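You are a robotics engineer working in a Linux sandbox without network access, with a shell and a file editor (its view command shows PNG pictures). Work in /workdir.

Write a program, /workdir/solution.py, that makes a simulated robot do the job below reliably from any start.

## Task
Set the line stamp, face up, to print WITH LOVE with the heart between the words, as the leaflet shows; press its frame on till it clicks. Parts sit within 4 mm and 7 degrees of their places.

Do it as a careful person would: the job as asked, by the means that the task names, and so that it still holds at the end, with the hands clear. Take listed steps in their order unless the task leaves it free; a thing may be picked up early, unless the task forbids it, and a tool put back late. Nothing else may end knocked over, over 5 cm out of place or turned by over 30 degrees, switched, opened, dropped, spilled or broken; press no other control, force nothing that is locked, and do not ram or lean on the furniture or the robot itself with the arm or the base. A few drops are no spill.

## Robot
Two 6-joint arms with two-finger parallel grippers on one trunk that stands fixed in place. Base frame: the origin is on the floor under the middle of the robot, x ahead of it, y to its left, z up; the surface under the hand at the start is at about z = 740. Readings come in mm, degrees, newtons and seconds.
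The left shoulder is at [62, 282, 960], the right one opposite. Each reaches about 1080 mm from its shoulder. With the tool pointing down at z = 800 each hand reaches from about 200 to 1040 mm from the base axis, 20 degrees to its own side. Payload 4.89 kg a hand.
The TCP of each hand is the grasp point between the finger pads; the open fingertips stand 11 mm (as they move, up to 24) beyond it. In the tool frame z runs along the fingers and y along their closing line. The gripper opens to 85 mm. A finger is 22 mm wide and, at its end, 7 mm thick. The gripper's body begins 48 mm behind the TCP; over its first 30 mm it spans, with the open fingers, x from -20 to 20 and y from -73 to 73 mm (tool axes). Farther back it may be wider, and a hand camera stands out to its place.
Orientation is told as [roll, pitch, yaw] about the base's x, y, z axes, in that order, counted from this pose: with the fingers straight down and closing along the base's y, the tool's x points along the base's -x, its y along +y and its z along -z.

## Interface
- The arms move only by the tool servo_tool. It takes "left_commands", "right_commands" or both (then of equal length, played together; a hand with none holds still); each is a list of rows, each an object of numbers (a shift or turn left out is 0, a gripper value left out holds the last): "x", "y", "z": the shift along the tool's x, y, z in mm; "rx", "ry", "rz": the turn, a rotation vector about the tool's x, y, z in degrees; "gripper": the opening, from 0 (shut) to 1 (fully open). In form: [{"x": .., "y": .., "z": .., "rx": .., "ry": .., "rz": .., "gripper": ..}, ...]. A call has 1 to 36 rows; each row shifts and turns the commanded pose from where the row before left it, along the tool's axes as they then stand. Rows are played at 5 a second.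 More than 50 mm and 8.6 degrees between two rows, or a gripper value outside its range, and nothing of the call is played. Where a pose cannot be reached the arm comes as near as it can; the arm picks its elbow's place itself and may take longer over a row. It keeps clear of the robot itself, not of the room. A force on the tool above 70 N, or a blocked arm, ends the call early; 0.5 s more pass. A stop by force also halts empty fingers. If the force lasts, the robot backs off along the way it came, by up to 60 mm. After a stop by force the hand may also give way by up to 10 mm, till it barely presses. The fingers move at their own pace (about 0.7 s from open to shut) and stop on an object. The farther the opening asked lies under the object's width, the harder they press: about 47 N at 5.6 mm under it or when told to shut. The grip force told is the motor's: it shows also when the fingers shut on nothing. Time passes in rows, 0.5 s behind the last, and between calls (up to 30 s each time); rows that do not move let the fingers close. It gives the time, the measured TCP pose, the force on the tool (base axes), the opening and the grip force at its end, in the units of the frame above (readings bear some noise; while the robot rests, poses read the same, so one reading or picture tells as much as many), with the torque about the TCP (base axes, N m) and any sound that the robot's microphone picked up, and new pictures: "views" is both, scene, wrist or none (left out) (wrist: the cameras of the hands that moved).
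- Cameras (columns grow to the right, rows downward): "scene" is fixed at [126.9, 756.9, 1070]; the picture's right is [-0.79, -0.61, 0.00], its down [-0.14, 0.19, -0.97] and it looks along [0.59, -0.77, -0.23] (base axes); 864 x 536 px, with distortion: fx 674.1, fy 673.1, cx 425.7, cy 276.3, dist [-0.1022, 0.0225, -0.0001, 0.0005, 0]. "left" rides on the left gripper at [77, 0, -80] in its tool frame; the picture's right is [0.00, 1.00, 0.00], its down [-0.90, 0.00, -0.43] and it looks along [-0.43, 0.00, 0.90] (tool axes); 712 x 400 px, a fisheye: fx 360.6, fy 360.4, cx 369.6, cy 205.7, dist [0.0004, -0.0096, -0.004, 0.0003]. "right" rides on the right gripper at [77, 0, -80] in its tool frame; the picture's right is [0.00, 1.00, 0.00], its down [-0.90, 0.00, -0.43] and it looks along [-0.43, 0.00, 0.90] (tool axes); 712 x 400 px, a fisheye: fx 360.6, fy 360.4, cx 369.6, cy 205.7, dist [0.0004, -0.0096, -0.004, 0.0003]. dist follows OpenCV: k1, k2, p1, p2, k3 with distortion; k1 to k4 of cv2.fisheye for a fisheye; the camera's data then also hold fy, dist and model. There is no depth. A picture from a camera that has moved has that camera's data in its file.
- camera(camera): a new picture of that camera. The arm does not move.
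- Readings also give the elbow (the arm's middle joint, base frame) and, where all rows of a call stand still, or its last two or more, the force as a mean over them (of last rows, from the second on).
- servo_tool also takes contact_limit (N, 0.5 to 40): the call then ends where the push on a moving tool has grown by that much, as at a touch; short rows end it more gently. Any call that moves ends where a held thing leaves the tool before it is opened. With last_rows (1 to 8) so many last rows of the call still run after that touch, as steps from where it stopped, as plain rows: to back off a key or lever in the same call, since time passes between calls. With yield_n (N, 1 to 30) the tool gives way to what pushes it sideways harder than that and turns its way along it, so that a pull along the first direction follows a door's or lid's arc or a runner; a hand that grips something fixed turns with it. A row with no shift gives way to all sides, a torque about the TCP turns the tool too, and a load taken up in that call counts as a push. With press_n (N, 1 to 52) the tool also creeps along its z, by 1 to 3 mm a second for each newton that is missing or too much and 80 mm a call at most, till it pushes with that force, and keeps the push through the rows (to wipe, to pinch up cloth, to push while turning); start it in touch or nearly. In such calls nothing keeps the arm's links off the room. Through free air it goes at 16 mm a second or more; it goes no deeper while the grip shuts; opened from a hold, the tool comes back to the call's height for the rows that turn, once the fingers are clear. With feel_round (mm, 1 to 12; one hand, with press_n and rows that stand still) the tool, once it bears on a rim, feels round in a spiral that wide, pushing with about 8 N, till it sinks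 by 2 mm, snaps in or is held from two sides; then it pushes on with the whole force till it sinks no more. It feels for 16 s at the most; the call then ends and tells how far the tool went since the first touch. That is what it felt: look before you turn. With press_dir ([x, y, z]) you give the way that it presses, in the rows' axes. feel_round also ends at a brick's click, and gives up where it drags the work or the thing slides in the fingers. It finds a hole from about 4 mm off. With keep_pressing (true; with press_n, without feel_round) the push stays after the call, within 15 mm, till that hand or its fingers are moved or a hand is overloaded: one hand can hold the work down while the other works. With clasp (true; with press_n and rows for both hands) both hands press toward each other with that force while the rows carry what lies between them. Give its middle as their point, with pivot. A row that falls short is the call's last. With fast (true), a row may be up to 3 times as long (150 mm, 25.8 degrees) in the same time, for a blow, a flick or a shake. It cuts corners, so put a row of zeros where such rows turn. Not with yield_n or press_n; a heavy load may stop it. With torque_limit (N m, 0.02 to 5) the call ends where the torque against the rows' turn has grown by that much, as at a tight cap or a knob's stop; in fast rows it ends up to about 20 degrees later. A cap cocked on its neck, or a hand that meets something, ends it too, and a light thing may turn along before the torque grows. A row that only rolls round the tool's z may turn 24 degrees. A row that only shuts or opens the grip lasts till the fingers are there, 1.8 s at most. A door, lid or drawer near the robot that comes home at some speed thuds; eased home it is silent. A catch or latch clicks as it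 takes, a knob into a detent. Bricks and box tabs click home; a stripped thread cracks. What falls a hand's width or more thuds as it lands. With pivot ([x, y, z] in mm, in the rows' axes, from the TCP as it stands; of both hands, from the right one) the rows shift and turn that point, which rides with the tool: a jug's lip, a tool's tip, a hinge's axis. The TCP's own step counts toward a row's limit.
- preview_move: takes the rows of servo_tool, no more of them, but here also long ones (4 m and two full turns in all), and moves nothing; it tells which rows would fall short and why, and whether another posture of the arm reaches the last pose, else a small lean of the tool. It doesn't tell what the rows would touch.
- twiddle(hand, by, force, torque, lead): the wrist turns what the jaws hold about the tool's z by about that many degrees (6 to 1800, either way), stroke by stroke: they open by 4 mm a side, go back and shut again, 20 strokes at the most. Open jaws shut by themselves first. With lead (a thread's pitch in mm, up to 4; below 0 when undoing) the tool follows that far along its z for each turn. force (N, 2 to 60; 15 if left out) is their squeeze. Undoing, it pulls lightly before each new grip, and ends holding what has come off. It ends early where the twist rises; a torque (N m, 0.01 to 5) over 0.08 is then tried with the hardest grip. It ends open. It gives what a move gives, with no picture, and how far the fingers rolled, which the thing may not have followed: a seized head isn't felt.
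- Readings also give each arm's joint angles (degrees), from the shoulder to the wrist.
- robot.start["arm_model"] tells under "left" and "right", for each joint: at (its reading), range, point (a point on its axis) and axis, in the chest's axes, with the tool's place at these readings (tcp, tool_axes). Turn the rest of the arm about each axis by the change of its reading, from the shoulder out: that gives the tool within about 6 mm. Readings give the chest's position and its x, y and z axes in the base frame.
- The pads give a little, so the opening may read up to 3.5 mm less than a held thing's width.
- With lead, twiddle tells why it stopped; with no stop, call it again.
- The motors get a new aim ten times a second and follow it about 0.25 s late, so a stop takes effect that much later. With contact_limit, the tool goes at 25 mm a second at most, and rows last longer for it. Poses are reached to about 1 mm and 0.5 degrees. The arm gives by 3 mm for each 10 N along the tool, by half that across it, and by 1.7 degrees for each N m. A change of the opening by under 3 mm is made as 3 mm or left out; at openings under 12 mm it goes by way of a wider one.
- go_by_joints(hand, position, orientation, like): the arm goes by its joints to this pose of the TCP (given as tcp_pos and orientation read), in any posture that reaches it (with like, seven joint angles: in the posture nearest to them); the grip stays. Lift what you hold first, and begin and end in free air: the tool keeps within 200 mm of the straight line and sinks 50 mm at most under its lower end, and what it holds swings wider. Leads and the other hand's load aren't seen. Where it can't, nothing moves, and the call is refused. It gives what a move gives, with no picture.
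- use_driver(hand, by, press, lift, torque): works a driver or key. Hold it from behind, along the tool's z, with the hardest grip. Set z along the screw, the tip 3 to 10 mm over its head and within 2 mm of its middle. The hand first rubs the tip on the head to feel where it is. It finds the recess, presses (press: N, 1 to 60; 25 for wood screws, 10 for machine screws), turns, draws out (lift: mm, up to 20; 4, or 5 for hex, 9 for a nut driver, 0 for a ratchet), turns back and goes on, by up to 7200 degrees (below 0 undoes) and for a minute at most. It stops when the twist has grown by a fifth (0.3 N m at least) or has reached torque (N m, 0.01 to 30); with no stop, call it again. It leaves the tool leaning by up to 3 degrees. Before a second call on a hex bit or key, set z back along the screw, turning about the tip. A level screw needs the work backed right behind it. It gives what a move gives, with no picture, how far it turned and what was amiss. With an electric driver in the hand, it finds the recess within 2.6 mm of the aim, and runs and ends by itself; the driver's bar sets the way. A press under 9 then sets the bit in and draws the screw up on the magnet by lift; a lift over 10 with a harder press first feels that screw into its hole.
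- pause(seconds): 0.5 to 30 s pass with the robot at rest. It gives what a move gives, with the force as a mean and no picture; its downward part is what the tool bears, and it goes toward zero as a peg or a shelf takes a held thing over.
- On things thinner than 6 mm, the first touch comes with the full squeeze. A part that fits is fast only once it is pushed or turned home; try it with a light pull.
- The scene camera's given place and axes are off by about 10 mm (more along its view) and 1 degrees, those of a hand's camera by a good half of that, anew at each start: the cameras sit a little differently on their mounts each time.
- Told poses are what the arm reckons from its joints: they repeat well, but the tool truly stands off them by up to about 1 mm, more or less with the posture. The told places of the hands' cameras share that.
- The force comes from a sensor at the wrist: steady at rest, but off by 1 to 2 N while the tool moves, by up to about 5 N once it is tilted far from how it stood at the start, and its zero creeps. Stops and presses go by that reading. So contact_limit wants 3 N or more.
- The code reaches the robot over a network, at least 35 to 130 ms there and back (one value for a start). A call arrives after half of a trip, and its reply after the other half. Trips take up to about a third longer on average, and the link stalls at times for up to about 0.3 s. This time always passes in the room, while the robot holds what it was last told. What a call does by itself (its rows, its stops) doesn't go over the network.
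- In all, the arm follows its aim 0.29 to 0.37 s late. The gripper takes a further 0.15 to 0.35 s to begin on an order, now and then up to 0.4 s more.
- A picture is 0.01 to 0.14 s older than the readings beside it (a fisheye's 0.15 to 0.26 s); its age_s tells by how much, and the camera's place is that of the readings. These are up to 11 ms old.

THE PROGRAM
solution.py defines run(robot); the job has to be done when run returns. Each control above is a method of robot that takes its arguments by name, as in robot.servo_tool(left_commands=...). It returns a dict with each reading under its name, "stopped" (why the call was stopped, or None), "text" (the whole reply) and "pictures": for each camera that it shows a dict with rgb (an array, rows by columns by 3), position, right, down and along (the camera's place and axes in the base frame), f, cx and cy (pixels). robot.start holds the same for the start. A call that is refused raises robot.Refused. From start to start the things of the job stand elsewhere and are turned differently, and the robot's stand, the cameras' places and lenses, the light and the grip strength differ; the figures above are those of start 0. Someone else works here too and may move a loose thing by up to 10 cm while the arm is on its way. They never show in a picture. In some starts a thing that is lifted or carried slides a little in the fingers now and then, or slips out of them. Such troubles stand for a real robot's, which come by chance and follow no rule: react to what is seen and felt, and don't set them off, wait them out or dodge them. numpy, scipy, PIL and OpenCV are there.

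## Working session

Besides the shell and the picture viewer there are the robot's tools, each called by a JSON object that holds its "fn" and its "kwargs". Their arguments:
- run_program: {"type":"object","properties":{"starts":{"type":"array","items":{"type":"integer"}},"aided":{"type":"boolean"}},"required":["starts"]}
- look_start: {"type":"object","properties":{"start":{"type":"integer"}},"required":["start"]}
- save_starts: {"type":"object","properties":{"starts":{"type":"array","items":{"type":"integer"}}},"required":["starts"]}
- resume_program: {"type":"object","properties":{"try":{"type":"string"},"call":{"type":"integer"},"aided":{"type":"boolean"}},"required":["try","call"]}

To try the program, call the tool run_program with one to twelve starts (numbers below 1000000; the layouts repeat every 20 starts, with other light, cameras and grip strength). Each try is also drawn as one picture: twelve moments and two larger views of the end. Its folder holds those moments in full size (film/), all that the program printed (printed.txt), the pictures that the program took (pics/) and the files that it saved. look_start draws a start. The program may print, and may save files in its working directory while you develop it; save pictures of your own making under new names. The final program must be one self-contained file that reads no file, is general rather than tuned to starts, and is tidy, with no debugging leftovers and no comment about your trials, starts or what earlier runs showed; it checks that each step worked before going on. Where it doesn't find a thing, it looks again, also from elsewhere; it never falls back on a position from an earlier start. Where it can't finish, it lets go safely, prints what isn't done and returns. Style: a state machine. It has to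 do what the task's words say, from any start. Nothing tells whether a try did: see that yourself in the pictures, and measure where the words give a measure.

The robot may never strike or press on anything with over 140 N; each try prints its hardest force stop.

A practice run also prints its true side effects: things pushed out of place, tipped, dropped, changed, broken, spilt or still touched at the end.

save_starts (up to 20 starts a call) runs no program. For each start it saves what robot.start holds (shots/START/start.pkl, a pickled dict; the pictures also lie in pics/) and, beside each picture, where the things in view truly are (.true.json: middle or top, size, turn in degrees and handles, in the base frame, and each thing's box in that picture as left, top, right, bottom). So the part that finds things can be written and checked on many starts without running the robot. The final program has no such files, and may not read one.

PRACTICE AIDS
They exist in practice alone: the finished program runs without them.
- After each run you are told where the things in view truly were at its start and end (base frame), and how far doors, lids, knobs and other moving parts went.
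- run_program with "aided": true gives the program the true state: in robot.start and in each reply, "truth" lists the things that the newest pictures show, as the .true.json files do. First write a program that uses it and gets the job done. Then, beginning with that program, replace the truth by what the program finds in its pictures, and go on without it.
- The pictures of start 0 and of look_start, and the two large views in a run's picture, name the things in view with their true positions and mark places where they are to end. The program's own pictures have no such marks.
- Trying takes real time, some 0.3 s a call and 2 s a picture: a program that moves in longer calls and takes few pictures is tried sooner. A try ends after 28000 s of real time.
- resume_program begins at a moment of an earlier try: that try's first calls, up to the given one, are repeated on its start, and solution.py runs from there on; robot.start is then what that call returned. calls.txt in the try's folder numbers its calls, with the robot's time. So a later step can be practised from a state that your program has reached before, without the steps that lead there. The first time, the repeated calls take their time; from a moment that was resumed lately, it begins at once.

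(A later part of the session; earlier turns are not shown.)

{"fn": "run_program", "kwargs": {"starts": [0,1,2,3,4,5,6,7,8,9], "aided": true}}

```text
start 0: the program ran to its end; ended at 30 s after 22 calls; force stops 0; side effects: none; picture: runs/007_start0/film.png
truly, at the start (base frame, mm): stamp mount middle [749.0, -56.0, 752.0], turned 11.0 degrees; letter w type block middle [747.0, 285.0, 758.0], turned 79.0 degrees; letter i type block middle [558.0, 240.0, 752.0], turned 7.0 degrees; letter t type block middle [617.0, 116.0, 756.0], turned -137.0 degrees; letter h type block middle [773.0, 138.0, 758.0], turned 65.0 degrees; heart type block middle [565.0, -92.0, 752.0], turned -94.0 degrees; letter l type block middle [716.0, 192.0, 758.0], turned -110.0 degrees; letter o type block middle [674.0, 388.0, 752.0], turned -3.0 degrees; letter v type block middle [635.0, 70.0, 752.0], turned -103.0 degrees; letter e type block middle [682.0, 277.0, 758.0], turned -117.0 degrees; stamp frame middle [713.0, -288.0, 757.0], turned -93.0 degrees; type board middle [711.0, 242.0, 743.0], turned -86.0 degrees; frame rest middle [713.0, -288.0, 746.0], turned -93.0 degrees
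truly, at the end (base frame, mm): stamp mount middle [749.0, -56.0, 752.0], turned 11.0 degrees; letter w type block middle [747.0, 285.0, 758.0], turned 79.0 degrees; letter i type block middle [558.0, 240.0, 752.0], turned 7.0 degrees; letter t type block middle [617.0, 116.0, 756.0], turned -137.0 degrees; letter h type block middle [773.0, 138.0, 758.0], turned 65.0 degrees; heart type block middle [565.0, -92.0, 752.0], turned -94.0 degrees; letter l type block middle [716.0, 192.0, 758.0], turned -110.0 degrees; letter o type block middle [674.0, 388.0, 752.0], turned -3.0 degrees; letter v type block middle [635.0, 70.0, 752.0], turned -103.0 degrees; letter e type block middle [682.0, 277.0, 758.0], turned -117.0 degrees; stamp frame middle [713.0, -288.0, 757.0], turned -93.0 degrees; frame rest middle [713.0, -288.0, 746.0], turned -93.0 degrees
left [ 480.   359.8 1059.9] True [ 10.3 -10.3] [-10.5, -11.2, 0.0, 112.3, 101.1, 89.7, -10.5] 457 816.8986236353851 None
left [ 739.8  359.7 1059.6] True [ 5.9 -5.8] [-5.9, 31.4, 0.0, 59.7, 81.1, 91.0, -5.9] 709 816.8986236353851 None
left [ 740.4  139.7 1060.7] True [-11.2  11.1] [11.1, 40.1, 0.0, 45.4, 75.7, 88.1, 11.0] 754 816.8986236353851 None
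left [ 480.1   60.7 1060. ] True [-26.4  26.5] [26.5, 6.9, 0.0, 94.9, 102.1, 89.9, 26.6] 554 816.8986236353851 None
right [ 480.  -118.6 1057.9] True [ 20.6 -20.6] [20.7, 2.3, 0.0, 100.1, 102.3, 90.1, 20.7] 525 816.9363061930527 None
right [ 519.9 -400.6 1061.4] True [-14.4  14.5] [-14.5, -5.9, 0.0, 107.5, 101.7, 90.1, -14.6] 483 816.9363061930527 None

start 1: the program ran to its end; ended at 29 s after 22 calls; force stops 0; side effects: none; picture: runs/007_start1/film.png
truly, at the start (base frame, mm): stamp mount middle [723.0, -57.0, 752.0], turned 91.0 degrees; letter w type block middle [695.0, 284.0, 758.0], turned -141.0 degrees; letter i type block middle [665.0, 397.0, 752.0], turned -91.0 degrees; letter t type block middle [588.0, -17.0, 752.0], turned -113.0 degrees; letter h type block middle [496.0, 352.0, 752.0], turned -29.0 degrees; heart type block middle [654.0, 32.0, 752.0], turned -90.0 degrees; letter l type block middle [671.0, 211.0, 758.0], turned -102.0 degrees; letter o type block middle [742.0, 370.0, 755.0], turned -29.0 degrees; letter v type block middle [559.0, 88.0, 752.0], turned -8.0 degrees; letter e type block middle [621.0, 206.0, 758.0], turned 63.0 degrees; stamp frame middle [665.0, -369.0, 757.0], turned -118.0 degrees; type board middle [645.0, 247.0, 743.0], turned -90.0 degrees; frame rest middle [665.0, -369.0, 746.0], turned -118.0 degrees; line stamp leaflet middle [905.0, 18.0, 873.0], turned -90.0 degrees
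truly, at the end (base frame, mm): stamp mount middle [723.0, -57.0, 752.0], turned 91.0 degrees; letter w type block middle [695.0, 284.0, 758.0], turned -141.0 degrees; letter i type block middle [665.0, 397.0, 752.0], turned -91.0 degrees; letter t type block middle [588.0, -17.0, 752.0], turned -113.0 degrees; letter h type block middle [496.0, 352.0, 752.0], turned -29.0 degrees; heart type block middle [654.0, 32.0, 752.0], turned -90.0 degrees; letter l type block middle [671.0, 211.0, 758.0], turned -102.0 degrees; letter o type block middle [742.0, 370.0, 755.0], turned -29.0 degrees; letter v type block middle [559.0, 88.0, 752.0], turned -8.0 degrees; letter e type block middle [621.0, 206.0, 758.0], turned 63.0 degrees; stamp frame middle [665.0, -369.0, 757.0], turned -118.0 degrees; frame rest middle [665.0, -369.0, 746.0], turned -118.0 degrees
left [ 480.1  360.2 1059.5] True [ 10.3 -10.3] [-10.4, -11.3, 0.0, 112.4, 101.2, 89.9, -10.4] 456 816.9537307533265 None
left [ 739.8  360.6 1059.4] True [ 6.  -5.9] [-5.9, 31.5, 0.0, 59.5, 80.8, 91.1, -5.9] 709 816.9537307533265 None
left [ 740.1  139.4 1061.1] True [-11.3  11.1] [11.3, 40.2, 0.0, 45.1, 75.5, 88.1, 11.2] 754 816.9537307533265 None
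left [ 480.1   59.8 1059.1] True [-26.5  26.6] [26.6, 7.0, 0.0, 95.0, 102.3, 90.0, 26.6] 553 816.9537307533265 None
right [ 481.2 -119.7 1058.2] True [ 20.5 -20.5] [20.6, 2.3, 0.0, 100.1, 102.4, 90.1, 20.6] 524 817.0178531205943 None
right [ 520.2 -399.5 1060.7] True [-14.2  14.2] [-14.3, -5.7, 0.0, 107.5, 101.6, 90.2, -14.3] 484 817.0178531205943 None

start 2: the program ran to its end; ended at 29 s after 22 calls; force stops 0; side effects: none; picture: runs/007_start2/film.png
truly, at the start (base frame, mm): stamp mount middle [631.0, -66.0, 752.0], turned -31.0 degrees; letter w type block middle [688.0, 229.0, 758.0], turned -5.0 degrees; letter i type block middle [563.0, 39.0, 752.0], turned -64.0 degrees; letter t type block middle [730.0, 78.0, 752.0], turned -77.0 degrees; letter h type block middle [499.0, 347.0, 752.0], turned 91.0 degrees; heart type block middle [570.0, 391.0, 752.0], turned 5.0 degrees; letter l type block middle [626.0, 270.0, 758.0], turned 79.0 degrees; letter o type block middle [735.0, 34.0, 752.0], turned -74.0 degrees; letter v type block middle [637.0, 51.0, 752.0], turned 23.0 degrees; letter e type block middle [645.0, 315.0, 758.0], turned -90.0 degrees; stamp frame middle [614.0, -298.0, 757.0], turned -121.0 degrees; frame rest middle [614.0, -298.0, 746.0], turned -121.0 degrees; type board middle [645.0, 247.0, 743.0], turned -90.0 degrees; line stamp leaflet middle [909.0, -76.0, 873.0], turned -88.0 degrees
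truly, at the end (base frame, mm): stamp mount middle [631.0, -66.0, 752.0], turned -31.0 degrees; letter w type block middle [688.0, 229.0, 758.0], turned -5.0 degrees; letter i type block middle [563.0, 39.0, 752.0], turned -64.0 degrees; letter t type block middle [730.0, 78.0, 752.0], turned -77.0 degrees; letter h type block middle [499.0, 347.0, 752.0], turned 91.0 degrees; heart type block middle [570.0, 391.0, 752.0], turned 5.0 degrees; letter l type block middle [626.0, 270.0, 758.0], turned 79.0 degrees; letter o type block middle [735.0, 34.0, 752.0], turned -74.0 degrees; letter v type block middle [637.0, 51.0, 752.0], turned 23.0 degrees; letter e type block middle [645.0, 315.0, 758.0], turned -90.0 degrees; stamp frame middle [614.0, -298.0, 757.0], turned -121.0 degrees; frame rest middle [614.0, -298.0, 746.0], turned -121.0 degrees
left [ 480.2  360.1 1060.9] True [ 10.3 -10.3] [-10.4, -11.3, 0.0, 112.3, 101.2, 89.9, -10.3] 458 817.0353795415458 None
left [ 739.5  359.9 1059.6] True [ 6.  -5.9] [-5.9, 31.3, 0.0, 59.8, 81.1, 90.9, -5.9] 708 817.0353795415458 None
left [ 740.1  139.5 1059.4] True [-11.3  11.2] [11.4, 40.4, 0.0, 44.9, 75.3, 88.4, 11.3] 755 817.0353795415458 None
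left [ 480.    60.5 1059.8] True [-26.5  26.5] [26.5, 7.0, 0.0, 94.9, 102.1, 89.9, 26.6] 553 817.0353795415458 None
right [ 480.7 -119.3 1059.1] True [ 20.5 -20.5] [20.4, 2.1, 0.0, 100.2, 102.3, 90.0, 20.4] 525 817.0149327631138 None
right [ 519.5 -400.2 1060.4] True [-14.3  14.3] [-14.5, -5.8, 0.0, 107.6, 101.7, 90.0, -14.6] 483 817.0149327631138 None

start 3: the program ran to its end; ended at 28 s after 22 calls; force stops 0; side effects: none; picture: runs/007_start3/film.png
truly, at the start (base frame, mm): stamp mount middle [692.0, -26.0, 752.0], turned -88.0 degrees; letter w type block middle [622.0, 276.0, 758.0], turned -125.0 degrees; letter i type block middle [566.0, -50.0, 752.0], turned -76.0 degrees; letter t type block middle [527.0, 227.0, 756.0], turned 138.0 degrees; letter h type block middle [665.0, 109.0, 752.0], turned 146.0 degrees; heart type block middle [509.0, -59.0, 752.0], turned -152.0 degrees; letter l type block middle [688.0, 235.0, 758.0], turned -22.0 degrees; letter o type block middle [579.0, 15.0, 752.0], turned 51.0 degrees; letter v type block middle [778.0, 165.0, 748.0], turned 33.0 degrees; letter e type block middle [703.0, 314.0, 758.0], turned 115.0 degrees; stamp frame middle [695.0, -369.0, 757.0], turned -90.0 degrees; type board middle [645.0, 247.0, 743.0], turned -90.0 degrees; frame rest middle [695.0, -369.0, 746.0], turned -90.0 degrees; line stamp leaflet middle [903.0, -64.0, 873.0], turned -86.0 degrees
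truly, at the end (base frame, mm): stamp mount middle [692.0, -26.0, 752.0], turned -88.0 degrees; letter w type block middle [622.0, 276.0, 758.0], turned -125.0 degrees; letter i type block middle [566.0, -50.0, 752.0], turned -76.0 degrees; letter t type block middle [527.0, 227.0, 756.0], turned 138.0 degrees; letter h type block middle [665.0, 109.0, 752.0], turned 146.0 degrees; heart type block middle [509.0, -59.0, 752.0], turned -152.0 degrees; letter l type block middle [688.0, 235.0, 758.0], turned -22.0 degrees; letter o type block middle [579.0, 15.0, 752.0], turned 51.0 degrees; letter v type block middle [778.0, 165.0, 748.0], turned 33.0 degrees; letter e type block middle [703.0, 314.0, 758.0], turned 115.0 degrees; stamp frame middle [695.0, -369.0, 757.0], turned -90.0 degrees; frame rest middle [695.0, -369.0, 746.0], turned -90.0 degrees
left [ 479.5  359.7 1059.7] True [ 10.4 -10.4] [-10.6, -11.4, 0.0, 112.5, 101.2, 89.6, -10.6] 456 816.9202911834336 None
left [ 740.5  359.4 1059.9] True [ 5.8 -5.7] [-5.8, 31.4, 0.0, 59.6, 81.1, 91.3, -5.7] 709 816.9202911834336 None
left [ 740.   140.  1060.7] True [-11.2  11. ] [11.2, 40.2, 0.0, 45.1, 75.3, 88.1, 11.0] 754 816.9202911834336 None
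left [ 480.    60.4 1060. ] True [-26.5  26.6] [26.5, 7.0, 0.0, 94.8, 102.0, 90.1, 26.6] 554 816.9202911834336 None
right [ 480.  -120.1 1057.6] True [ 20.6 -20.6] [20.6, 2.2, 0.0, 100.3, 102.3, 90.2, 20.5] 525 816.907962636619 None
right [ 520.6 -400.6 1060.1] True [-14.6  14.7] [-14.6, -5.8, 0.0, 107.7, 101.8, 89.8, -14.7] 483 816.907962636619 None

start 4: the program ran to its end; ended at 31 s after 22 calls; force stops 0; side effects: none; picture: runs/007_start4/film.png
truly, at the start (base frame, mm): stamp mount middle [702.0, 107.0, 752.0], turned 32.0 degrees; letter w type block middle [695.0, 298.0, 758.0], turned -8.0 degrees; letter i type block middle [723.0, 212.0, 752.0], turned -179.0 degrees; letter t type block middle [800.0, 348.0, 758.0], turned -92.0 degrees; letter h type block middle [558.0, 450.0, 752.0], turned -124.0 degrees; heart type block middle [597.0, 492.0, 752.0], turned 102.0 degrees; letter l type block middle [743.0, 318.0, 758.0], turned 77.0 degrees; letter o type block middle [827.0, 401.0, 758.0], turned -127.0 degrees; letter v type block middle [573.0, 275.0, 752.0], turned -92.0 degrees; letter e type block middle [665.0, 369.0, 758.0], turned -14.0 degrees; stamp frame middle [668.0, -230.0, 757.0], turned -108.0 degrees; frame rest middle [668.0, -230.0, 746.0], turned -108.0 degrees; type board middle [722.0, 369.0, 743.0], turned -82.0 degrees; line stamp leaflet middle [924.0, -3.0, 873.0], turned -87.0 degrees
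truly, at the end (base frame, mm): stamp mount middle [702.0, 107.0, 752.0], turned 32.0 degrees; letter w type block middle [695.0, 298.0, 758.0], turned -8.0 degrees; letter i type block middle [723.0, 212.0, 752.0], turned -179.0 degrees; letter t type block middle [800.0, 348.0, 758.0], turned -92.0 degrees; letter h type block middle [558.0, 450.0, 752.0], turned -124.0 degrees; heart type block middle [597.0, 492.0, 752.0], turned 102.0 degrees; letter l type block middle [743.0, 318.0, 758.0], turned 77.0 degrees; letter o type block middle [827.0, 401.0, 758.0], turned -127.0 degrees; letter v type block middle [573.0, 275.0, 752.0], turned -92.0 degrees; letter e type block middle [665.0, 369.0, 758.0], turned -14.0 degrees; stamp frame middle [668.0, -230.0, 757.0], turned -108.0 degrees; frame rest middle [668.0, -230.0, 746.0], turned -108.0 degrees; front panel middle [633.0, -658.0, 779.0], turned 90.0 degrees; end wall middle [725.0, -627.0, 783.0], turned -90.0 degrees; pen divider middle [725.0, -671.0, 779.0], turned -90.0 degrees
left [ 480.1  359.9 1060.8] True [ 10.2 -10.2] [-10.2, -11.3, 0.0, 112.2, 101.1, 90.1, -10.2] 457 816.9508057998175 None
left [ 739.8  359.7 1059.6] True [ 5.8 -5.8] [-5.9, 31.4, 0.0, 59.7, 81.1, 91.1, -5.8] 709 816.9508057998175 None
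left [ 740.6  140.3 1060.8] True [-11.2  11.1] [11.2, 40.0, 0.0, 45.6, 75.8, 88.1, 11.0] 754 816.9508057998175 None
left [ 479.6   60.3 1059.5] True [-26.5  26.6] [26.6, 7.0, 0.0, 94.9, 102.1, 89.9, 26.6] 554 816.9508057998175 None
right [ 480.1 -120.3 1057.4] True [ 20.6 -20.6] [20.6, 2.2, 0.0, 100.3, 102.4, 90.2, 20.6] 524 817.0060583030235 None
right [ 520.3 -399.9 1059.6] True [-14.5  14.5] [-14.7, -5.8, 0.0, 107.7, 101.7, 89.7, -14.7] 483 817.0060583030235 None

start 5: the program ran to its end; ended at 30 s after 22 calls; force stops 0; side effects: none; picture: runs/007_start5/film.png
truly, at the start (base frame, mm): stamp mount middle [659.0, -118.0, 752.0], turned 89.0 degrees; letter w type block middle [597.0, 133.0, 758.0], turned 2.0 degrees; letter i type block middle [752.0, 275.0, 758.0], turned 11.0 degrees; letter t type block middle [832.0, 338.0, 752.0], turned -144.0 degrees; letter h type block middle [497.0, 286.0, 752.0], turned 136.0 degrees; heart type block middle [491.0, 337.0, 752.0], turned -93.0 degrees; letter l type block middle [609.0, 176.0, 758.0], turned -180.0 degrees; letter o type block middle [741.0, 5.0, 752.0], turned 71.0 degrees; letter v type block middle [628.0, 36.0, 752.0], turned 98.0 degrees; letter e type block middle [689.0, 232.0, 758.0], turned -76.0 degrees; stamp frame middle [593.0, -388.0, 757.0], turned -104.0 degrees; frame rest middle [593.0, -388.0, 746.0], turned -104.0 degrees; type board middle [645.0, 197.0, 743.0], turned -90.0 degrees; line stamp leaflet middle [874.0, -114.0, 873.0], turned -92.0 degrees
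truly, at the end (base frame, mm): stamp mount middle [659.0, -118.0, 752.0], turned 89.0 degrees; letter w type block middle [597.0, 133.0, 758.0], turned 2.0 degrees; letter i type block middle [752.0, 275.0, 758.0], turned 11.0 degrees; letter t type block middle [832.0, 338.0, 752.0], turned -144.0 degrees; letter h type block middle [497.0, 286.0, 752.0], turned 136.0 degrees; heart type block middle [491.0, 337.0, 752.0], turned -93.0 degrees; letter l type block middle [609.0, 176.0, 758.0], turned -180.0 degrees; letter o type block middle [741.0, 5.0, 752.0], turned 71.0 degrees; letter v type block middle [628.0, 36.0, 752.0], turned 98.0 degrees; letter e type block middle [689.0, 232.0, 758.0], turned -76.0 degrees; stamp frame middle [593.0, -388.0, 757.0], turned -104.0 degrees; frame rest middle [593.0, -388.0, 746.0], turned -104.0 degrees
left [ 479.8  360.1 1060. ] True [ 10.3 -10.3] [-10.4, -11.4, 0.0, 112.4, 101.2, 89.9, -10.3] 456 817.0698865522659 None
left [ 739.6  359.4 1059.7] True [ 5.9 -5.8] [-5.9, 31.3, 0.0, 59.7, 81.2, 91.0, -5.9] 708 817.0698865522659 None
left [ 741.1  140.3 1059.9] True [-11.2  11. ] [11.2, 40.2, 0.0, 45.3, 75.6, 88.2, 11.0] 755 817.0698865522659 None
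left [ 479.5   59.7 1059.9] True [-26.7  26.8] [26.7, 7.1, 0.0, 94.7, 101.9, 90.2, 26.8] 555 817.0698865522659 None
right [ 480.4 -119.4 1058.2] True [ 20.6 -20.7] [20.6, 2.4, 0.0, 100.0, 102.0, 90.0, 20.7] 525 816.9117757475237 None
right [ 520.7 -400.2 1060.7] True [-14.4  14.4] [-14.5, -5.8, 0.0, 107.5, 101.7, 89.9, -14.5] 484 816.9117757475237 None

start 6: the program ran to its end; ended at 31 s after 22 calls; force stops 0; side effects: none; picture: runs/007_start6/film.png
truly, at the start (base frame, mm): stamp mount middle [612.0, -4.0, 752.0], turned 170.0 degrees; letter w type block middle [644.0, 279.0, 758.0], turned -62.0 degrees; letter i type block middle [534.0, 71.0, 752.0], turned 155.0 degrees; letter t type block middle [662.0, 133.0, 752.0], turned 33.0 degrees; letter h type block middle [756.0, 484.0, 752.0], turned 164.0 degrees; heart type block middle [877.0, 412.0, 752.0], turned -136.0 degrees; letter l type block middle [595.0, 279.0, 758.0], turned 90.0 degrees; letter o type block middle [489.0, 496.0, 752.0], turned 147.0 degrees; letter v type block middle [601.0, 490.0, 752.0], turned -94.0 degrees; letter e type block middle [604.0, 392.0, 758.0], turned 165.0 degrees; stamp frame middle [549.0, -219.0, 757.0], turned -89.0 degrees; frame rest middle [549.0, -219.0, 746.0], turned -89.0 degrees; line stamp leaflet middle [842.0, -14.0, 873.0], turned -92.0 degrees; type board middle [595.0, 347.0, 743.0], turned -90.0 degrees
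truly, at the end (base frame, mm): stamp mount middle [612.0, -4.0, 752.0], turned 170.0 degrees; letter w type block middle [644.0, 279.0, 758.0], turned -62.0 degrees; letter i type block middle [534.0, 71.0, 752.0], turned 155.0 degrees; letter t type block middle [662.0, 133.0, 752.0], turned 33.0 degrees; letter h type block middle [756.0, 484.0, 752.0], turned 164.0 degrees; heart type block middle [877.0, 412.0, 752.0], turned -136.0 degrees; letter l type block middle [595.0, 279.0, 758.0], turned 90.0 degrees; letter o type block middle [489.0, 496.0, 752.0], turned 147.0 degrees; letter v type block middle [601.0, 490.0, 752.0], turned -94.0 degrees; letter e type block middle [604.0, 392.0, 758.0], turned 165.0 degrees; stamp frame middle [549.0, -219.0, 757.0], turned -89.0 degrees; frame rest middle [549.0, -219.0, 746.0], turned -89.0 degrees; end wall middle [625.0, -627.0, 783.0], turned -90.0 degrees; front panel middle [533.0, -658.0, 779.0], turned 90.0 degrees; pen divider middle [625.0, -671.0, 779.0], turned -90.0 degrees; type board middle [595.0, 347.0, 743.0], turned -90.0 degrees
left [ 480.2  360.1 1059.9] True [ 10.3 -10.3] [-10.2, -11.2, 0.0, 112.2, 101.1, 90.1, -10.2] 457 816.9869459664026 None
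left [ 739.6  359.7 1060.1] True [ 5.9 -5.9] [-5.9, 31.6, 0.0, 59.3, 80.7, 91.0, -5.9] 710 816.9869459664026 None
left [ 740.5  140.  1059.8] True [-11.2  11. ] [11.2, 40.0, 0.0, 45.6, 75.9, 88.1, 11.0] 753 816.9869459664026 None
left [ 479.7   59.7 1060.3] True [-26.7  26.7] [26.8, 7.2, 0.0, 94.5, 101.6, 90.3, 26.8] 556 816.9869459664026 None
right [ 479.4 -120.5 1059.6] True [ 20.4 -20.4] [20.5, 2.1, 0.0, 100.0, 101.9, 90.0, 20.5] 526 816.9546031383336 None
right [ 520.7 -399.9 1060. ] True [-14.3  14.3] [-14.5, -5.7, 0.0, 107.6, 101.8, 90.0, -14.5] 483 816.9546031383336 None

start 7: the program ran to its end; ended at 29 s after 22 calls; force stops 0; side effects: none; picture: runs/007_start7/film.png
truly, at the start (base frame, mm): stamp mount middle [800.0, -170.0, 752.0], turned 70.0 degrees; letter w type block middle [692.0, 236.0, 758.0], turned 94.0 degrees; letter i type block middle [706.0, -45.0, 752.0], turned -161.0 degrees; letter t type block middle [647.0, 296.0, 758.0], turned -45.0 degrees; letter h type block middle [820.0, -1.0, 752.0], turned 131.0 degrees; heart type block middle [743.0, 52.0, 752.0], turned 26.0 degrees; letter l type block middle [793.0, 171.0, 758.0], turned 115.0 degrees; letter o type block middle [681.0, -161.0, 752.0], turned -136.0 degrees; letter v type block middle [681.0, 339.0, 752.0], turned 108.0 degrees; letter e type block middle [775.0, 252.0, 758.0], turned 18.0 degrees; stamp frame middle [738.0, -426.0, 757.0], turned -70.0 degrees; type board middle [745.0, 197.0, 743.0], turned -90.0 degrees; frame rest middle [738.0, -426.0, 746.0], turned -70.0 degrees
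truly, at the end (base frame, mm): stamp mount middle [800.0, -170.0, 752.0], turned 70.0 degrees; letter w type block middle [692.0, 236.0, 758.0], turned 94.0 degrees; letter i type block middle [706.0, -45.0, 752.0], turned -161.0 degrees; letter t type block middle [647.0, 296.0, 758.0], turned -45.0 degrees; letter h type block middle [820.0, -1.0, 752.0], turned 131.0 degrees; heart type block middle [743.0, 52.0, 752.0], turned 26.0 degrees; letter l type block middle [793.0, 171.0, 758.0], turned 115.0 degrees; letter o type block middle [681.0, -161.0, 752.0], turned -136.0 degrees; letter v type block middle [681.0, 339.0, 752.0], turned 108.0 degrees; letter e type block middle [775.0, 252.0, 758.0], turned 18.0 degrees; stamp frame middle [738.0, -426.0, 757.0], turned -70.0 degrees; frame rest middle [738.0, -426.0, 746.0], turned -70.0 degrees
left [ 480.1  359.9 1059.7] True [ 10.2 -10.2] [-10.4, -11.2, 0.0, 112.3, 101.1, 89.9, -10.3] 456 817.0279662344319 None
left [ 740.1  360.3 1060.2] True [ 5.9 -5.8] [-5.9, 31.6, 0.0, 59.3, 80.8, 91.1, -5.8] 710 817.0279662344319 None
left [ 739.7  140.3 1060.8] True [-11.2  11. ] [11.2, 39.9, 0.0, 45.7, 75.8, 88.0, 11.1] 752 817.0279662344319 None
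left [ 480.7   59.5 1059.6] True [-26.6  26.7] [26.7, 7.3, 0.0, 94.5, 101.8, 90.2, 26.9] 556 817.0279662344319 None
right [ 481.3 -119.8 1059.2] True [ 20.4 -20.4] [20.5, 2.3, 0.0, 99.9, 102.1, 90.0, 20.4] 526 816.9277335131724 None
right [ 519.1 -399.8 1059.9] True [-14.4  14.5] [-14.5, -5.9, 0.0, 107.7, 101.7, 89.9, -14.6] 482 816.9277335131724 None

start 8: the program ran to its end; ended at 31 s after 22 calls; force stops 0; side effects: none; picture: runs/007_start8/film.png
truly, at the start (base frame, mm): stamp mount middle [619.0, -179.0, 752.0], turned -72.0 degrees; letter w type block middle [647.0, 103.0, 758.0], turned 80.0 degrees; letter i type block middle [503.0, -58.0, 752.0], turned -30.0 degrees; letter t type block middle [539.0, -251.0, 752.0], turned 165.0 degrees; letter h type block middle [445.0, 216.0, 752.0], turned -168.0 degrees; heart type block middle [842.0, 109.0, 752.0], turned 87.0 degrees; letter l type block middle [610.0, 168.0, 758.0], turned -144.0 degrees; letter o type block middle [675.0, -56.0, 752.0], turned -12.0 degrees; letter v type block middle [602.0, 316.0, 752.0], turned 140.0 degrees; letter e type block middle [655.0, 160.0, 758.0], turned 117.0 degrees; stamp frame middle [639.0, -437.0, 757.0], turned -116.0 degrees; type board middle [595.0, 147.0, 743.0], turned -90.0 degrees; frame rest middle [639.0, -437.0, 746.0], turned -116.0 degrees; line stamp leaflet middle [864.0, -147.0, 873.0], turned -90.0 degrees
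truly, at the end (base frame, mm): stamp mount middle [619.0, -179.0, 752.0], turned -72.0 degrees; letter w type block middle [647.0, 103.0, 758.0], turned 80.0 degrees; letter i type block middle [503.0, -58.0, 752.0], turned -30.0 degrees; letter t type block middle [539.0, -251.0, 752.0], turned 165.0 degrees; letter h type block middle [445.0, 216.0, 752.0], turned -168.0 degrees; heart type block middle [842.0, 109.0, 752.0], turned 87.0 degrees; letter l type block middle [610.0, 168.0, 758.0], turned -144.0 degrees; letter o type block middle [675.0, -56.0, 752.0], turned -12.0 degrees; letter v type block middle [602.0, 316.0, 752.0], turned 140.0 degrees; letter e type block middle [655.0, 160.0, 758.0], turned 117.0 degrees; stamp frame middle [639.0, -437.0, 757.0], turned -116.0 degrees; frame rest middle [639.0, -437.0, 746.0], turned -116.0 degrees
left [ 480.   359.8 1060. ] True [ 10.3 -10.3] [-10.4, -11.3, 0.0, 112.3, 101.2, 89.8, -10.4] 457 816.9026458229728 None
left [ 739.7  360.3 1060.6] True [ 5.9 -5.8] [-5.9, 31.3, 0.0, 59.7, 81.2, 91.2, -5.8] 708 816.9026458229728 None
left [ 740.2  139.7 1060.5] True [-11.2  11. ] [11.0, 40.0, 0.0, 45.5, 75.7, 87.7, 10.8] 754 816.9026458229728 None
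left [ 480.4   60.  1060.2] True [-26.6  26.7] [26.6, 7.3, 0.0, 94.4, 101.5, 90.1, 26.8] 557 816.9026458229728 None
right [ 480.7 -119.3 1058.3] True [ 20.5 -20.6] [20.5, 2.4, 0.0, 100.0, 102.1, 90.0, 20.6] 526 816.879488674444 None
right [ 521.3 -399.1 1060.6] True [-14.2  14.2] [-14.2, -5.6, 0.0, 107.4, 101.8, 90.2, -14.2] 484 816.879488674444 None

start 9: the program ran to its end; ended at 29 s after 22 calls; force stops 0; side effects: none; picture: runs/007_start9/film.png
truly, at the start (base frame, mm): stamp mount middle [772.0, -18.0, 752.0], turned -90.0 degrees; letter w type block middle [745.0, 247.0, 758.0], turned -90.0 degrees; letter i type block middle [606.0, 227.0, 752.0], turned -55.0 degrees; letter t type block middle [662.0, 16.0, 752.0], turned -84.0 degrees; letter h type block middle [691.0, 70.0, 752.0], turned -20.0 degrees; heart type block middle [923.0, 336.0, 752.0], turned 158.0 degrees; letter l type block middle [745.0, 179.0, 758.0], turned 90.0 degrees; letter o type block middle [970.0, 179.0, 752.0], turned -86.0 degrees; letter v type block middle [595.0, 113.0, 752.0], turned -44.0 degrees; letter e type block middle [745.0, 315.0, 758.0], turned -90.0 degrees; stamp frame middle [704.0, -335.0, 757.0], turned -79.0 degrees; frame rest middle [704.0, -335.0, 746.0], turned -79.0 degrees; type board middle [745.0, 247.0, 743.0], turned -90.0 degrees
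truly, at the end (base frame, mm): stamp mount middle [772.0, -18.0, 752.0], turned -90.0 degrees; letter w type block middle [745.0, 247.0, 758.0], turned -90.0 degrees; letter i type block middle [606.0, 227.0, 752.0], turned -55.0 degrees; letter t type block middle [662.0, 16.0, 752.0], turned -84.0 degrees; letter h type block middle [691.0, 70.0, 752.0], turned -20.0 degrees; heart type block middle [923.0, 336.0, 752.0], turned 158.0 degrees; letter l type block middle [745.0, 179.0, 758.0], turned 90.0 degrees; letter o type block middle [970.0, 179.0, 752.0], turned -86.0 degrees; letter v type block middle [595.0, 113.0, 752.0], turned -44.0 degrees; letter e type block middle [745.0, 315.0, 758.0], turned -90.0 degrees; stamp frame middle [704.0, -335.0, 757.0], turned -79.0 degrees; frame rest middle [704.0, -335.0, 746.0], turned -79.0 degrees
left [ 479.8  360.  1059.5] True [ 10.3 -10.3] [-10.3, -11.2, 0.0, 112.3, 101.1, 90.0, -10.3] 456 817.0021214053988 None
left [ 739.7  360.  1059.7] True [ 6.  -5.9] [-5.9, 31.5, 0.0, 59.5, 80.9, 91.0, -5.9] 709 817.0021214053988 None
left [ 740.   139.8 1060.3] True [-11.2  11.1] [11.3, 40.1, 0.0, 45.4, 75.7, 88.2, 11.2] 754 817.0021214053988 None
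left [ 480.3   60.  1059.3] True [-26.6  26.7] [26.7, 7.2, 0.0, 94.6, 101.9, 90.3, 26.8] 555 817.0021214053988 None
right [ 480.2 -119.3 1057.8] True [ 20.7 -20.7] [20.6, 2.3, 0.0, 100.2, 102.4, 90.1, 20.6] 525 817.0353474936078 None
right [ 520.8 -399.6 1060.9] True [-14.2  14.2] [-14.4, -5.7, 0.0, 107.5, 101.7, 90.1, -14.4] 484 817.0353474936078 None
```

```bash
cd /workdir; ls; ls src w runs; cat src/a_base.py
```

```text
pics
runs
shots
solution.py
src
start0
w
runs:
002_start3
003_start3
004_start9
005_start1
006_start18
007_start0
007_start1
007_start2
007_start3
007_start4
007_start5
007_start6
007_start7
007_start8
007_start9

src:
a_base.py
b_view.py
d_hand.py

w:
a.png
b.png
collect.py
dev.py
devlog.py
dump.py
geo.py
mini.py
mont.py
t1.py
t2.py
t3.py
t4.py
t5.py
t6.py
t7.py
"""Sets the line stamp to print WITH <heart> LOVE and presses its frame on.

The hand cameras find every part by fitting its known shape to the edges in
their pictures. A state machine (class Job) sets the blocks in the leaflet's
order, looks at the result of each step, and ends with the frame.

Lengths are in mm, angles in degrees, forces in N. Poses are 4 x 4 matrices.
"""
import itertools
from collections import Counter, namedtuple
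from dataclasses import dataclass, field

import cv2
import numpy as np
from scipy.spatial.transform import Rotation

# ---------------------------------------------------------------------- poses


def shift(x=0.0, y=0.0, z=0.0):
    pose = np.eye(4)
    pose[:3, 3] = x, y, z
    return pose


def turn(x=0.0, y=0.0, z=0.0):
    """The pose of a rotation vector."""
    pose = np.eye(4)
    pose[:3, :3] = cv2.Rodrigues(np.radians([x, y, z]).astype(float))[0]
    return pose


def inverse(pose):
    result = np.eye(4)
    result[:3, :3] = pose[:3, :3].T
    result[:3, 3] = -pose[:3, :3].T @ pose[:3, 3]
    return result


def apply(pose, points):
    return np.asarray(points, float) @ pose[:3, :3].T + pose[:3, 3]


def rotation_vector(pose):
    return Rotation.from_matrix(pose[:3, :3]).as_rotvec(degrees=True)


def norm(vectors):
    return np.linalg.norm(vectors, axis=-1)


def wrap(angle):
    return (angle + 180.0) % 360.0 - 180.0


def heading(vector):
    return np.degrees(np.arctan2(vector[1], vector[0]))


def slope(axis):
    """The angle between a unit vector and the vertical."""
    return np.degrees(np.arccos(np.clip(axis[2], -1.0, 1.0)))


def level(position, yaw):
    return shift(*position) @ turn(z=yaw)


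def raised(pose, height):
    return shift(z=height) @ pose


def near(pose, other, distance, angle):
    step = inverse(pose) @ other
    return norm(step[:3, 3]) < distance and norm(rotation_vector(step)) < angle


# --------------------------------------------------------------------- shapes

TABLE = 740.0
BOARD_THICKNESS = 6.0

# A block's origin is the middle of its underside; its glyph's top points to +y.
WIDTHS = {"W": 22, "I": 12, "T": 16, "H": 18, "heart": 20,
          "L": 14, "O": 19, "V": 17, "E": 15}
ORDER = list(WIDTHS)
SAME_WHEN_TURNED = {"I", "H", "O"}
FOOT_DEPTH, FOOT_HEIGHT = 25.0, 8.8
NECK_DEPTH, NECK_HEIGHT = 19.0, 22.2
BLOCK_HEIGHT = 23.8
GLYPH_HEIGHT, STROKE = 14.6, 2.6

# The mount's and the frame's origins are the middles of their undersides.
OUTSIDE = np.array([179.0, 46.0])
RIM = np.array([166.8, 32.9])
CHANNEL = np.array([155.2, 26.0])
FLOOR_HEIGHT, LEDGE_HEIGHT, RIM_HEIGHT = 15.0, 18.0, 24.0
SKIRT = np.array([167.6, 33.7])
WINDOW = np.array([155.9, 20.1])
SKIRT_HEIGHT, FRAME_HEIGHT = 6.0, 9.0

# Weights on the logarithms of red, green and blue that pick out a material.
WOOD = np.array([1.0, 0.0, -1.0])
RED = np.array([1.0, -1.0, 0.0])
TEAL = np.array([-1.0, 0.5, 0.5])
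BLACK = np.array([-0.2, -0.2, -0.2])


def box(length, depth, bottom, top):
    return [[-length / 2, -depth / 2, bottom], [length / 2, depth / 2, top]]


def ring(outer, inner, bottom, top):
    """Four boxes round a rectangular hole."""
    (a, b), (c, d) = outer / 2, inner / 2
    return [[[-a, d, bottom], [a, b, top]], [[-a, -b, bottom], [a, -d, top]],
            [[c, -d, bottom], [a, d, top]], [[-a, -d, bottom], [-c, d, top]]]


def corners(boxes):
    return np.array([list(itertools.product(*np.transpose(b))) for b in boxes])


GLYPH_PIXELS, GLYPH_SPAN = 10, 32


def draw_glyph(name):
    """The mirrored glyph as a mask; its columns go with x, its rows with y."""
    ticks = (np.arange(GLYPH_SPAN * GLYPH_PIXELS) + 0.5) / GLYPH_PIXELS
    x, y = np.meshgrid(ticks - GLYPH_SPAN / 2, ticks - GLYPH_SPAN / 2)
    a, b, r = WIDTHS[name] / 2 - 2, GLYPH_HEIGHT / 2, STROKE / 2
    within = (abs(x) < a) & (abs(y) < b)
    top, bottom = y > b - STROKE, y < STROKE - b
    stem, spine, bar = abs(x) < r, x > a - STROKE, abs(y) < r

    def strokes(*path):
        mask = np.zeros(x.shape, bool)
        for (x0, y0), (x1, y1) in itertools.pairwise(path):
            dx, dy, px, py = x1 - x0, y1 - y0, abs(x) - x0, y - y0
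            t = np.clip((px * dx + py * dy) / (dx * dx + dy * dy), 0, 1)
            mask |= np.hypot(px - t * dx, py - t * dy) < r
        return mask

    if name == "heart":
        t = np.linspace(0, 2 * np.pi, 100)
        curve = np.c_[a * np.sin(t) ** 3,
                      (13 * np.cos(t) - 5 * np.cos(2 * t) - 2 * np.cos(3 * t)
                       - np.cos(4 * t) + 2.5) * b / 14.5]
        pixels = np.int32((curve + GLYPH_SPAN / 2) * GLYPH_PIXELS)
        return cv2.fillPoly(np.zeros(x.shape, np.uint8), [pixels], 1) > 0
    if name == "O":
        return ((np.hypot(x / a, y / b) < 1)
                & (np.hypot(x / (a - STROKE), y / (b - STROKE)) > 1))
    if name == "V":
        return strokes((a - r, b - r), (0, r - b))
    if name == "W":
        return strokes((a - r, b - r), ((a - r) / 2, r - b), (0, b / 2))
    return within & {"I": stem | top | bottom,
                     "T": stem | top,
                     "H": bar | (abs(x) > a - STROKE),
                     "L": spine | bottom,
                     "E": spine | top | bottom | (bar & (x > 1.5 - a))}[name]


class Shape:
    """A union of boxes, with points and directions along its edges."""

    def __init__(self, boxes, tint, spacing, glyph=None):
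        self.boxes = np.array(boxes, float)
        self.tint = tint
        self.middle = (self.boxes[:, 0].min(0) + self.boxes[:, 1].max(0)) / 2
        self.corners = corners(self.boxes)
        self.points, self.tangents = self._edges(spacing)
        self.glyph = glyph
        self.outline, self.outward = self._outline(glyph, spacing)

    def contains(self, points):
        points = points[:, None]
        return ((points > self.boxes[:, 0]) & (points < self.boxes[:, 1])).all(2).any(1)

    def _edges(self, spacing):
        rows = []
        for (low, high), axis in itertools.product(self.boxes, range(3)):
            count = max(1, round((high[axis] - low[axis]) / spacing))
            ticks = [(low[k], high[k]) for k in range(3)]
            ticks[axis] = np.linspace(low[axis], high[axis], 2 * count + 1)[1::2]
            points = np.array(list(itertools.product(*ticks)))
            u, tangent, v = np.roll(np.eye(3), 1 - axis, 0)
            filled = sum(self.contains(points + 0.05 * (i * u + j * v + 0.1 * tangent)) * 1
                         for i in (-1, 1) for j in (-1, 1))
            rows += [np.r_[point, tangent] for point in points[filled % 2 == 1]]
        rows = np.unique(np.round(rows, 3), axis=0)
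        return rows[:, :3], rows[:, 3:]

    @staticmethod
    def _outline(glyph, spacing):
        if glyph is None:
            return np.zeros((0, 3)), np.zeros((0, 3))
        contours, _ = cv2.findContours(np.uint8(glyph), cv2.RETR_LIST, cv2.CHAIN_APPROX_NONE)
        pixels = np.vstack([c[::round(0.7 * spacing * GLYPH_PIXELS), 0] for c in contours])
        down, right = np.gradient(cv2.GaussianBlur(np.float32(glyph), (0, 0), 3))
        at = pixels[:, 1], pixels[:, 0]
        outward = -np.c_[right[at], down[at], np.zeros(len(pixels))]
        outward /= norm(outward)[:, None] + 1e-9
        flat = (pixels + 0.5) / GLYPH_PIXELS - GLYPH_SPAN / 2
        points = np.c_[flat, np.full(len(pixels), BLOCK_HEIGHT)]
        return points + outward * 0.5 / GLYPH_PIXELS, outward


BLOCKS = {name: Shape([box(width, FOOT_DEPTH, 0.4, FOOT_HEIGHT),
                       box(width, NECK_DEPTH, FOOT_HEIGHT, NECK_HEIGHT)],
                      WOOD, 1.5, draw_glyph(name))
          for name, width in WIDTHS.items()}
MOUNT = Shape([box(*OUTSIDE, 0.8, FLOOR_HEIGHT)]
              + ring(OUTSIDE, CHANNEL, FLOOR_HEIGHT, LEDGE_HEIGHT)
              + ring(RIM, CHANNEL, LEDGE_HEIGHT, RIM_HEIGHT), WOOD, 2.5)
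FRAME = Shape(ring(OUTSIDE, SKIRT, 0, SKIRT_HEIGHT)
              + ring(OUTSIDE, WINDOW, SKIRT_HEIGHT, FRAME_HEIGHT), TEAL, 2.5)

# The hand, in the tool's frame.
FULL_OPENING = 85.0
FINGER_WIDTH, FINGER_LENGTH, TIP_THICKNESS, FINGER_THICKNESS = 22.0, 37.5, 7.0, 13.0
FINGER_LINK = 57.2


def fingertip(opening):
    """How far the fingertips stand beyond the TCP: they swing on a link."""
    return 24.0 - FINGER_LINK + np.sqrt(FINGER_LINK ** 2 - (opening / 2 - 6.3) ** 2)


def finger_boxes(opening, thickness, margin=0.0):
    a, b, tip = FINGER_WIDTH / 2 + margin, opening / 2, fingertip(opening)
    return [[[-a, low, tip - FINGER_LENGTH], [a, low + thickness, tip + margin]]
            for low in (b, -b - thickness)]


OPEN_FINGERS = Shape([[[-half, low, -26.0], [half, low + 6.8, tip]]
                      for low in (42.7, -49.5) for half, tip in ((10.5, 7.9), (8.0, 10.6))],
                     BLACK, 1.0)
```

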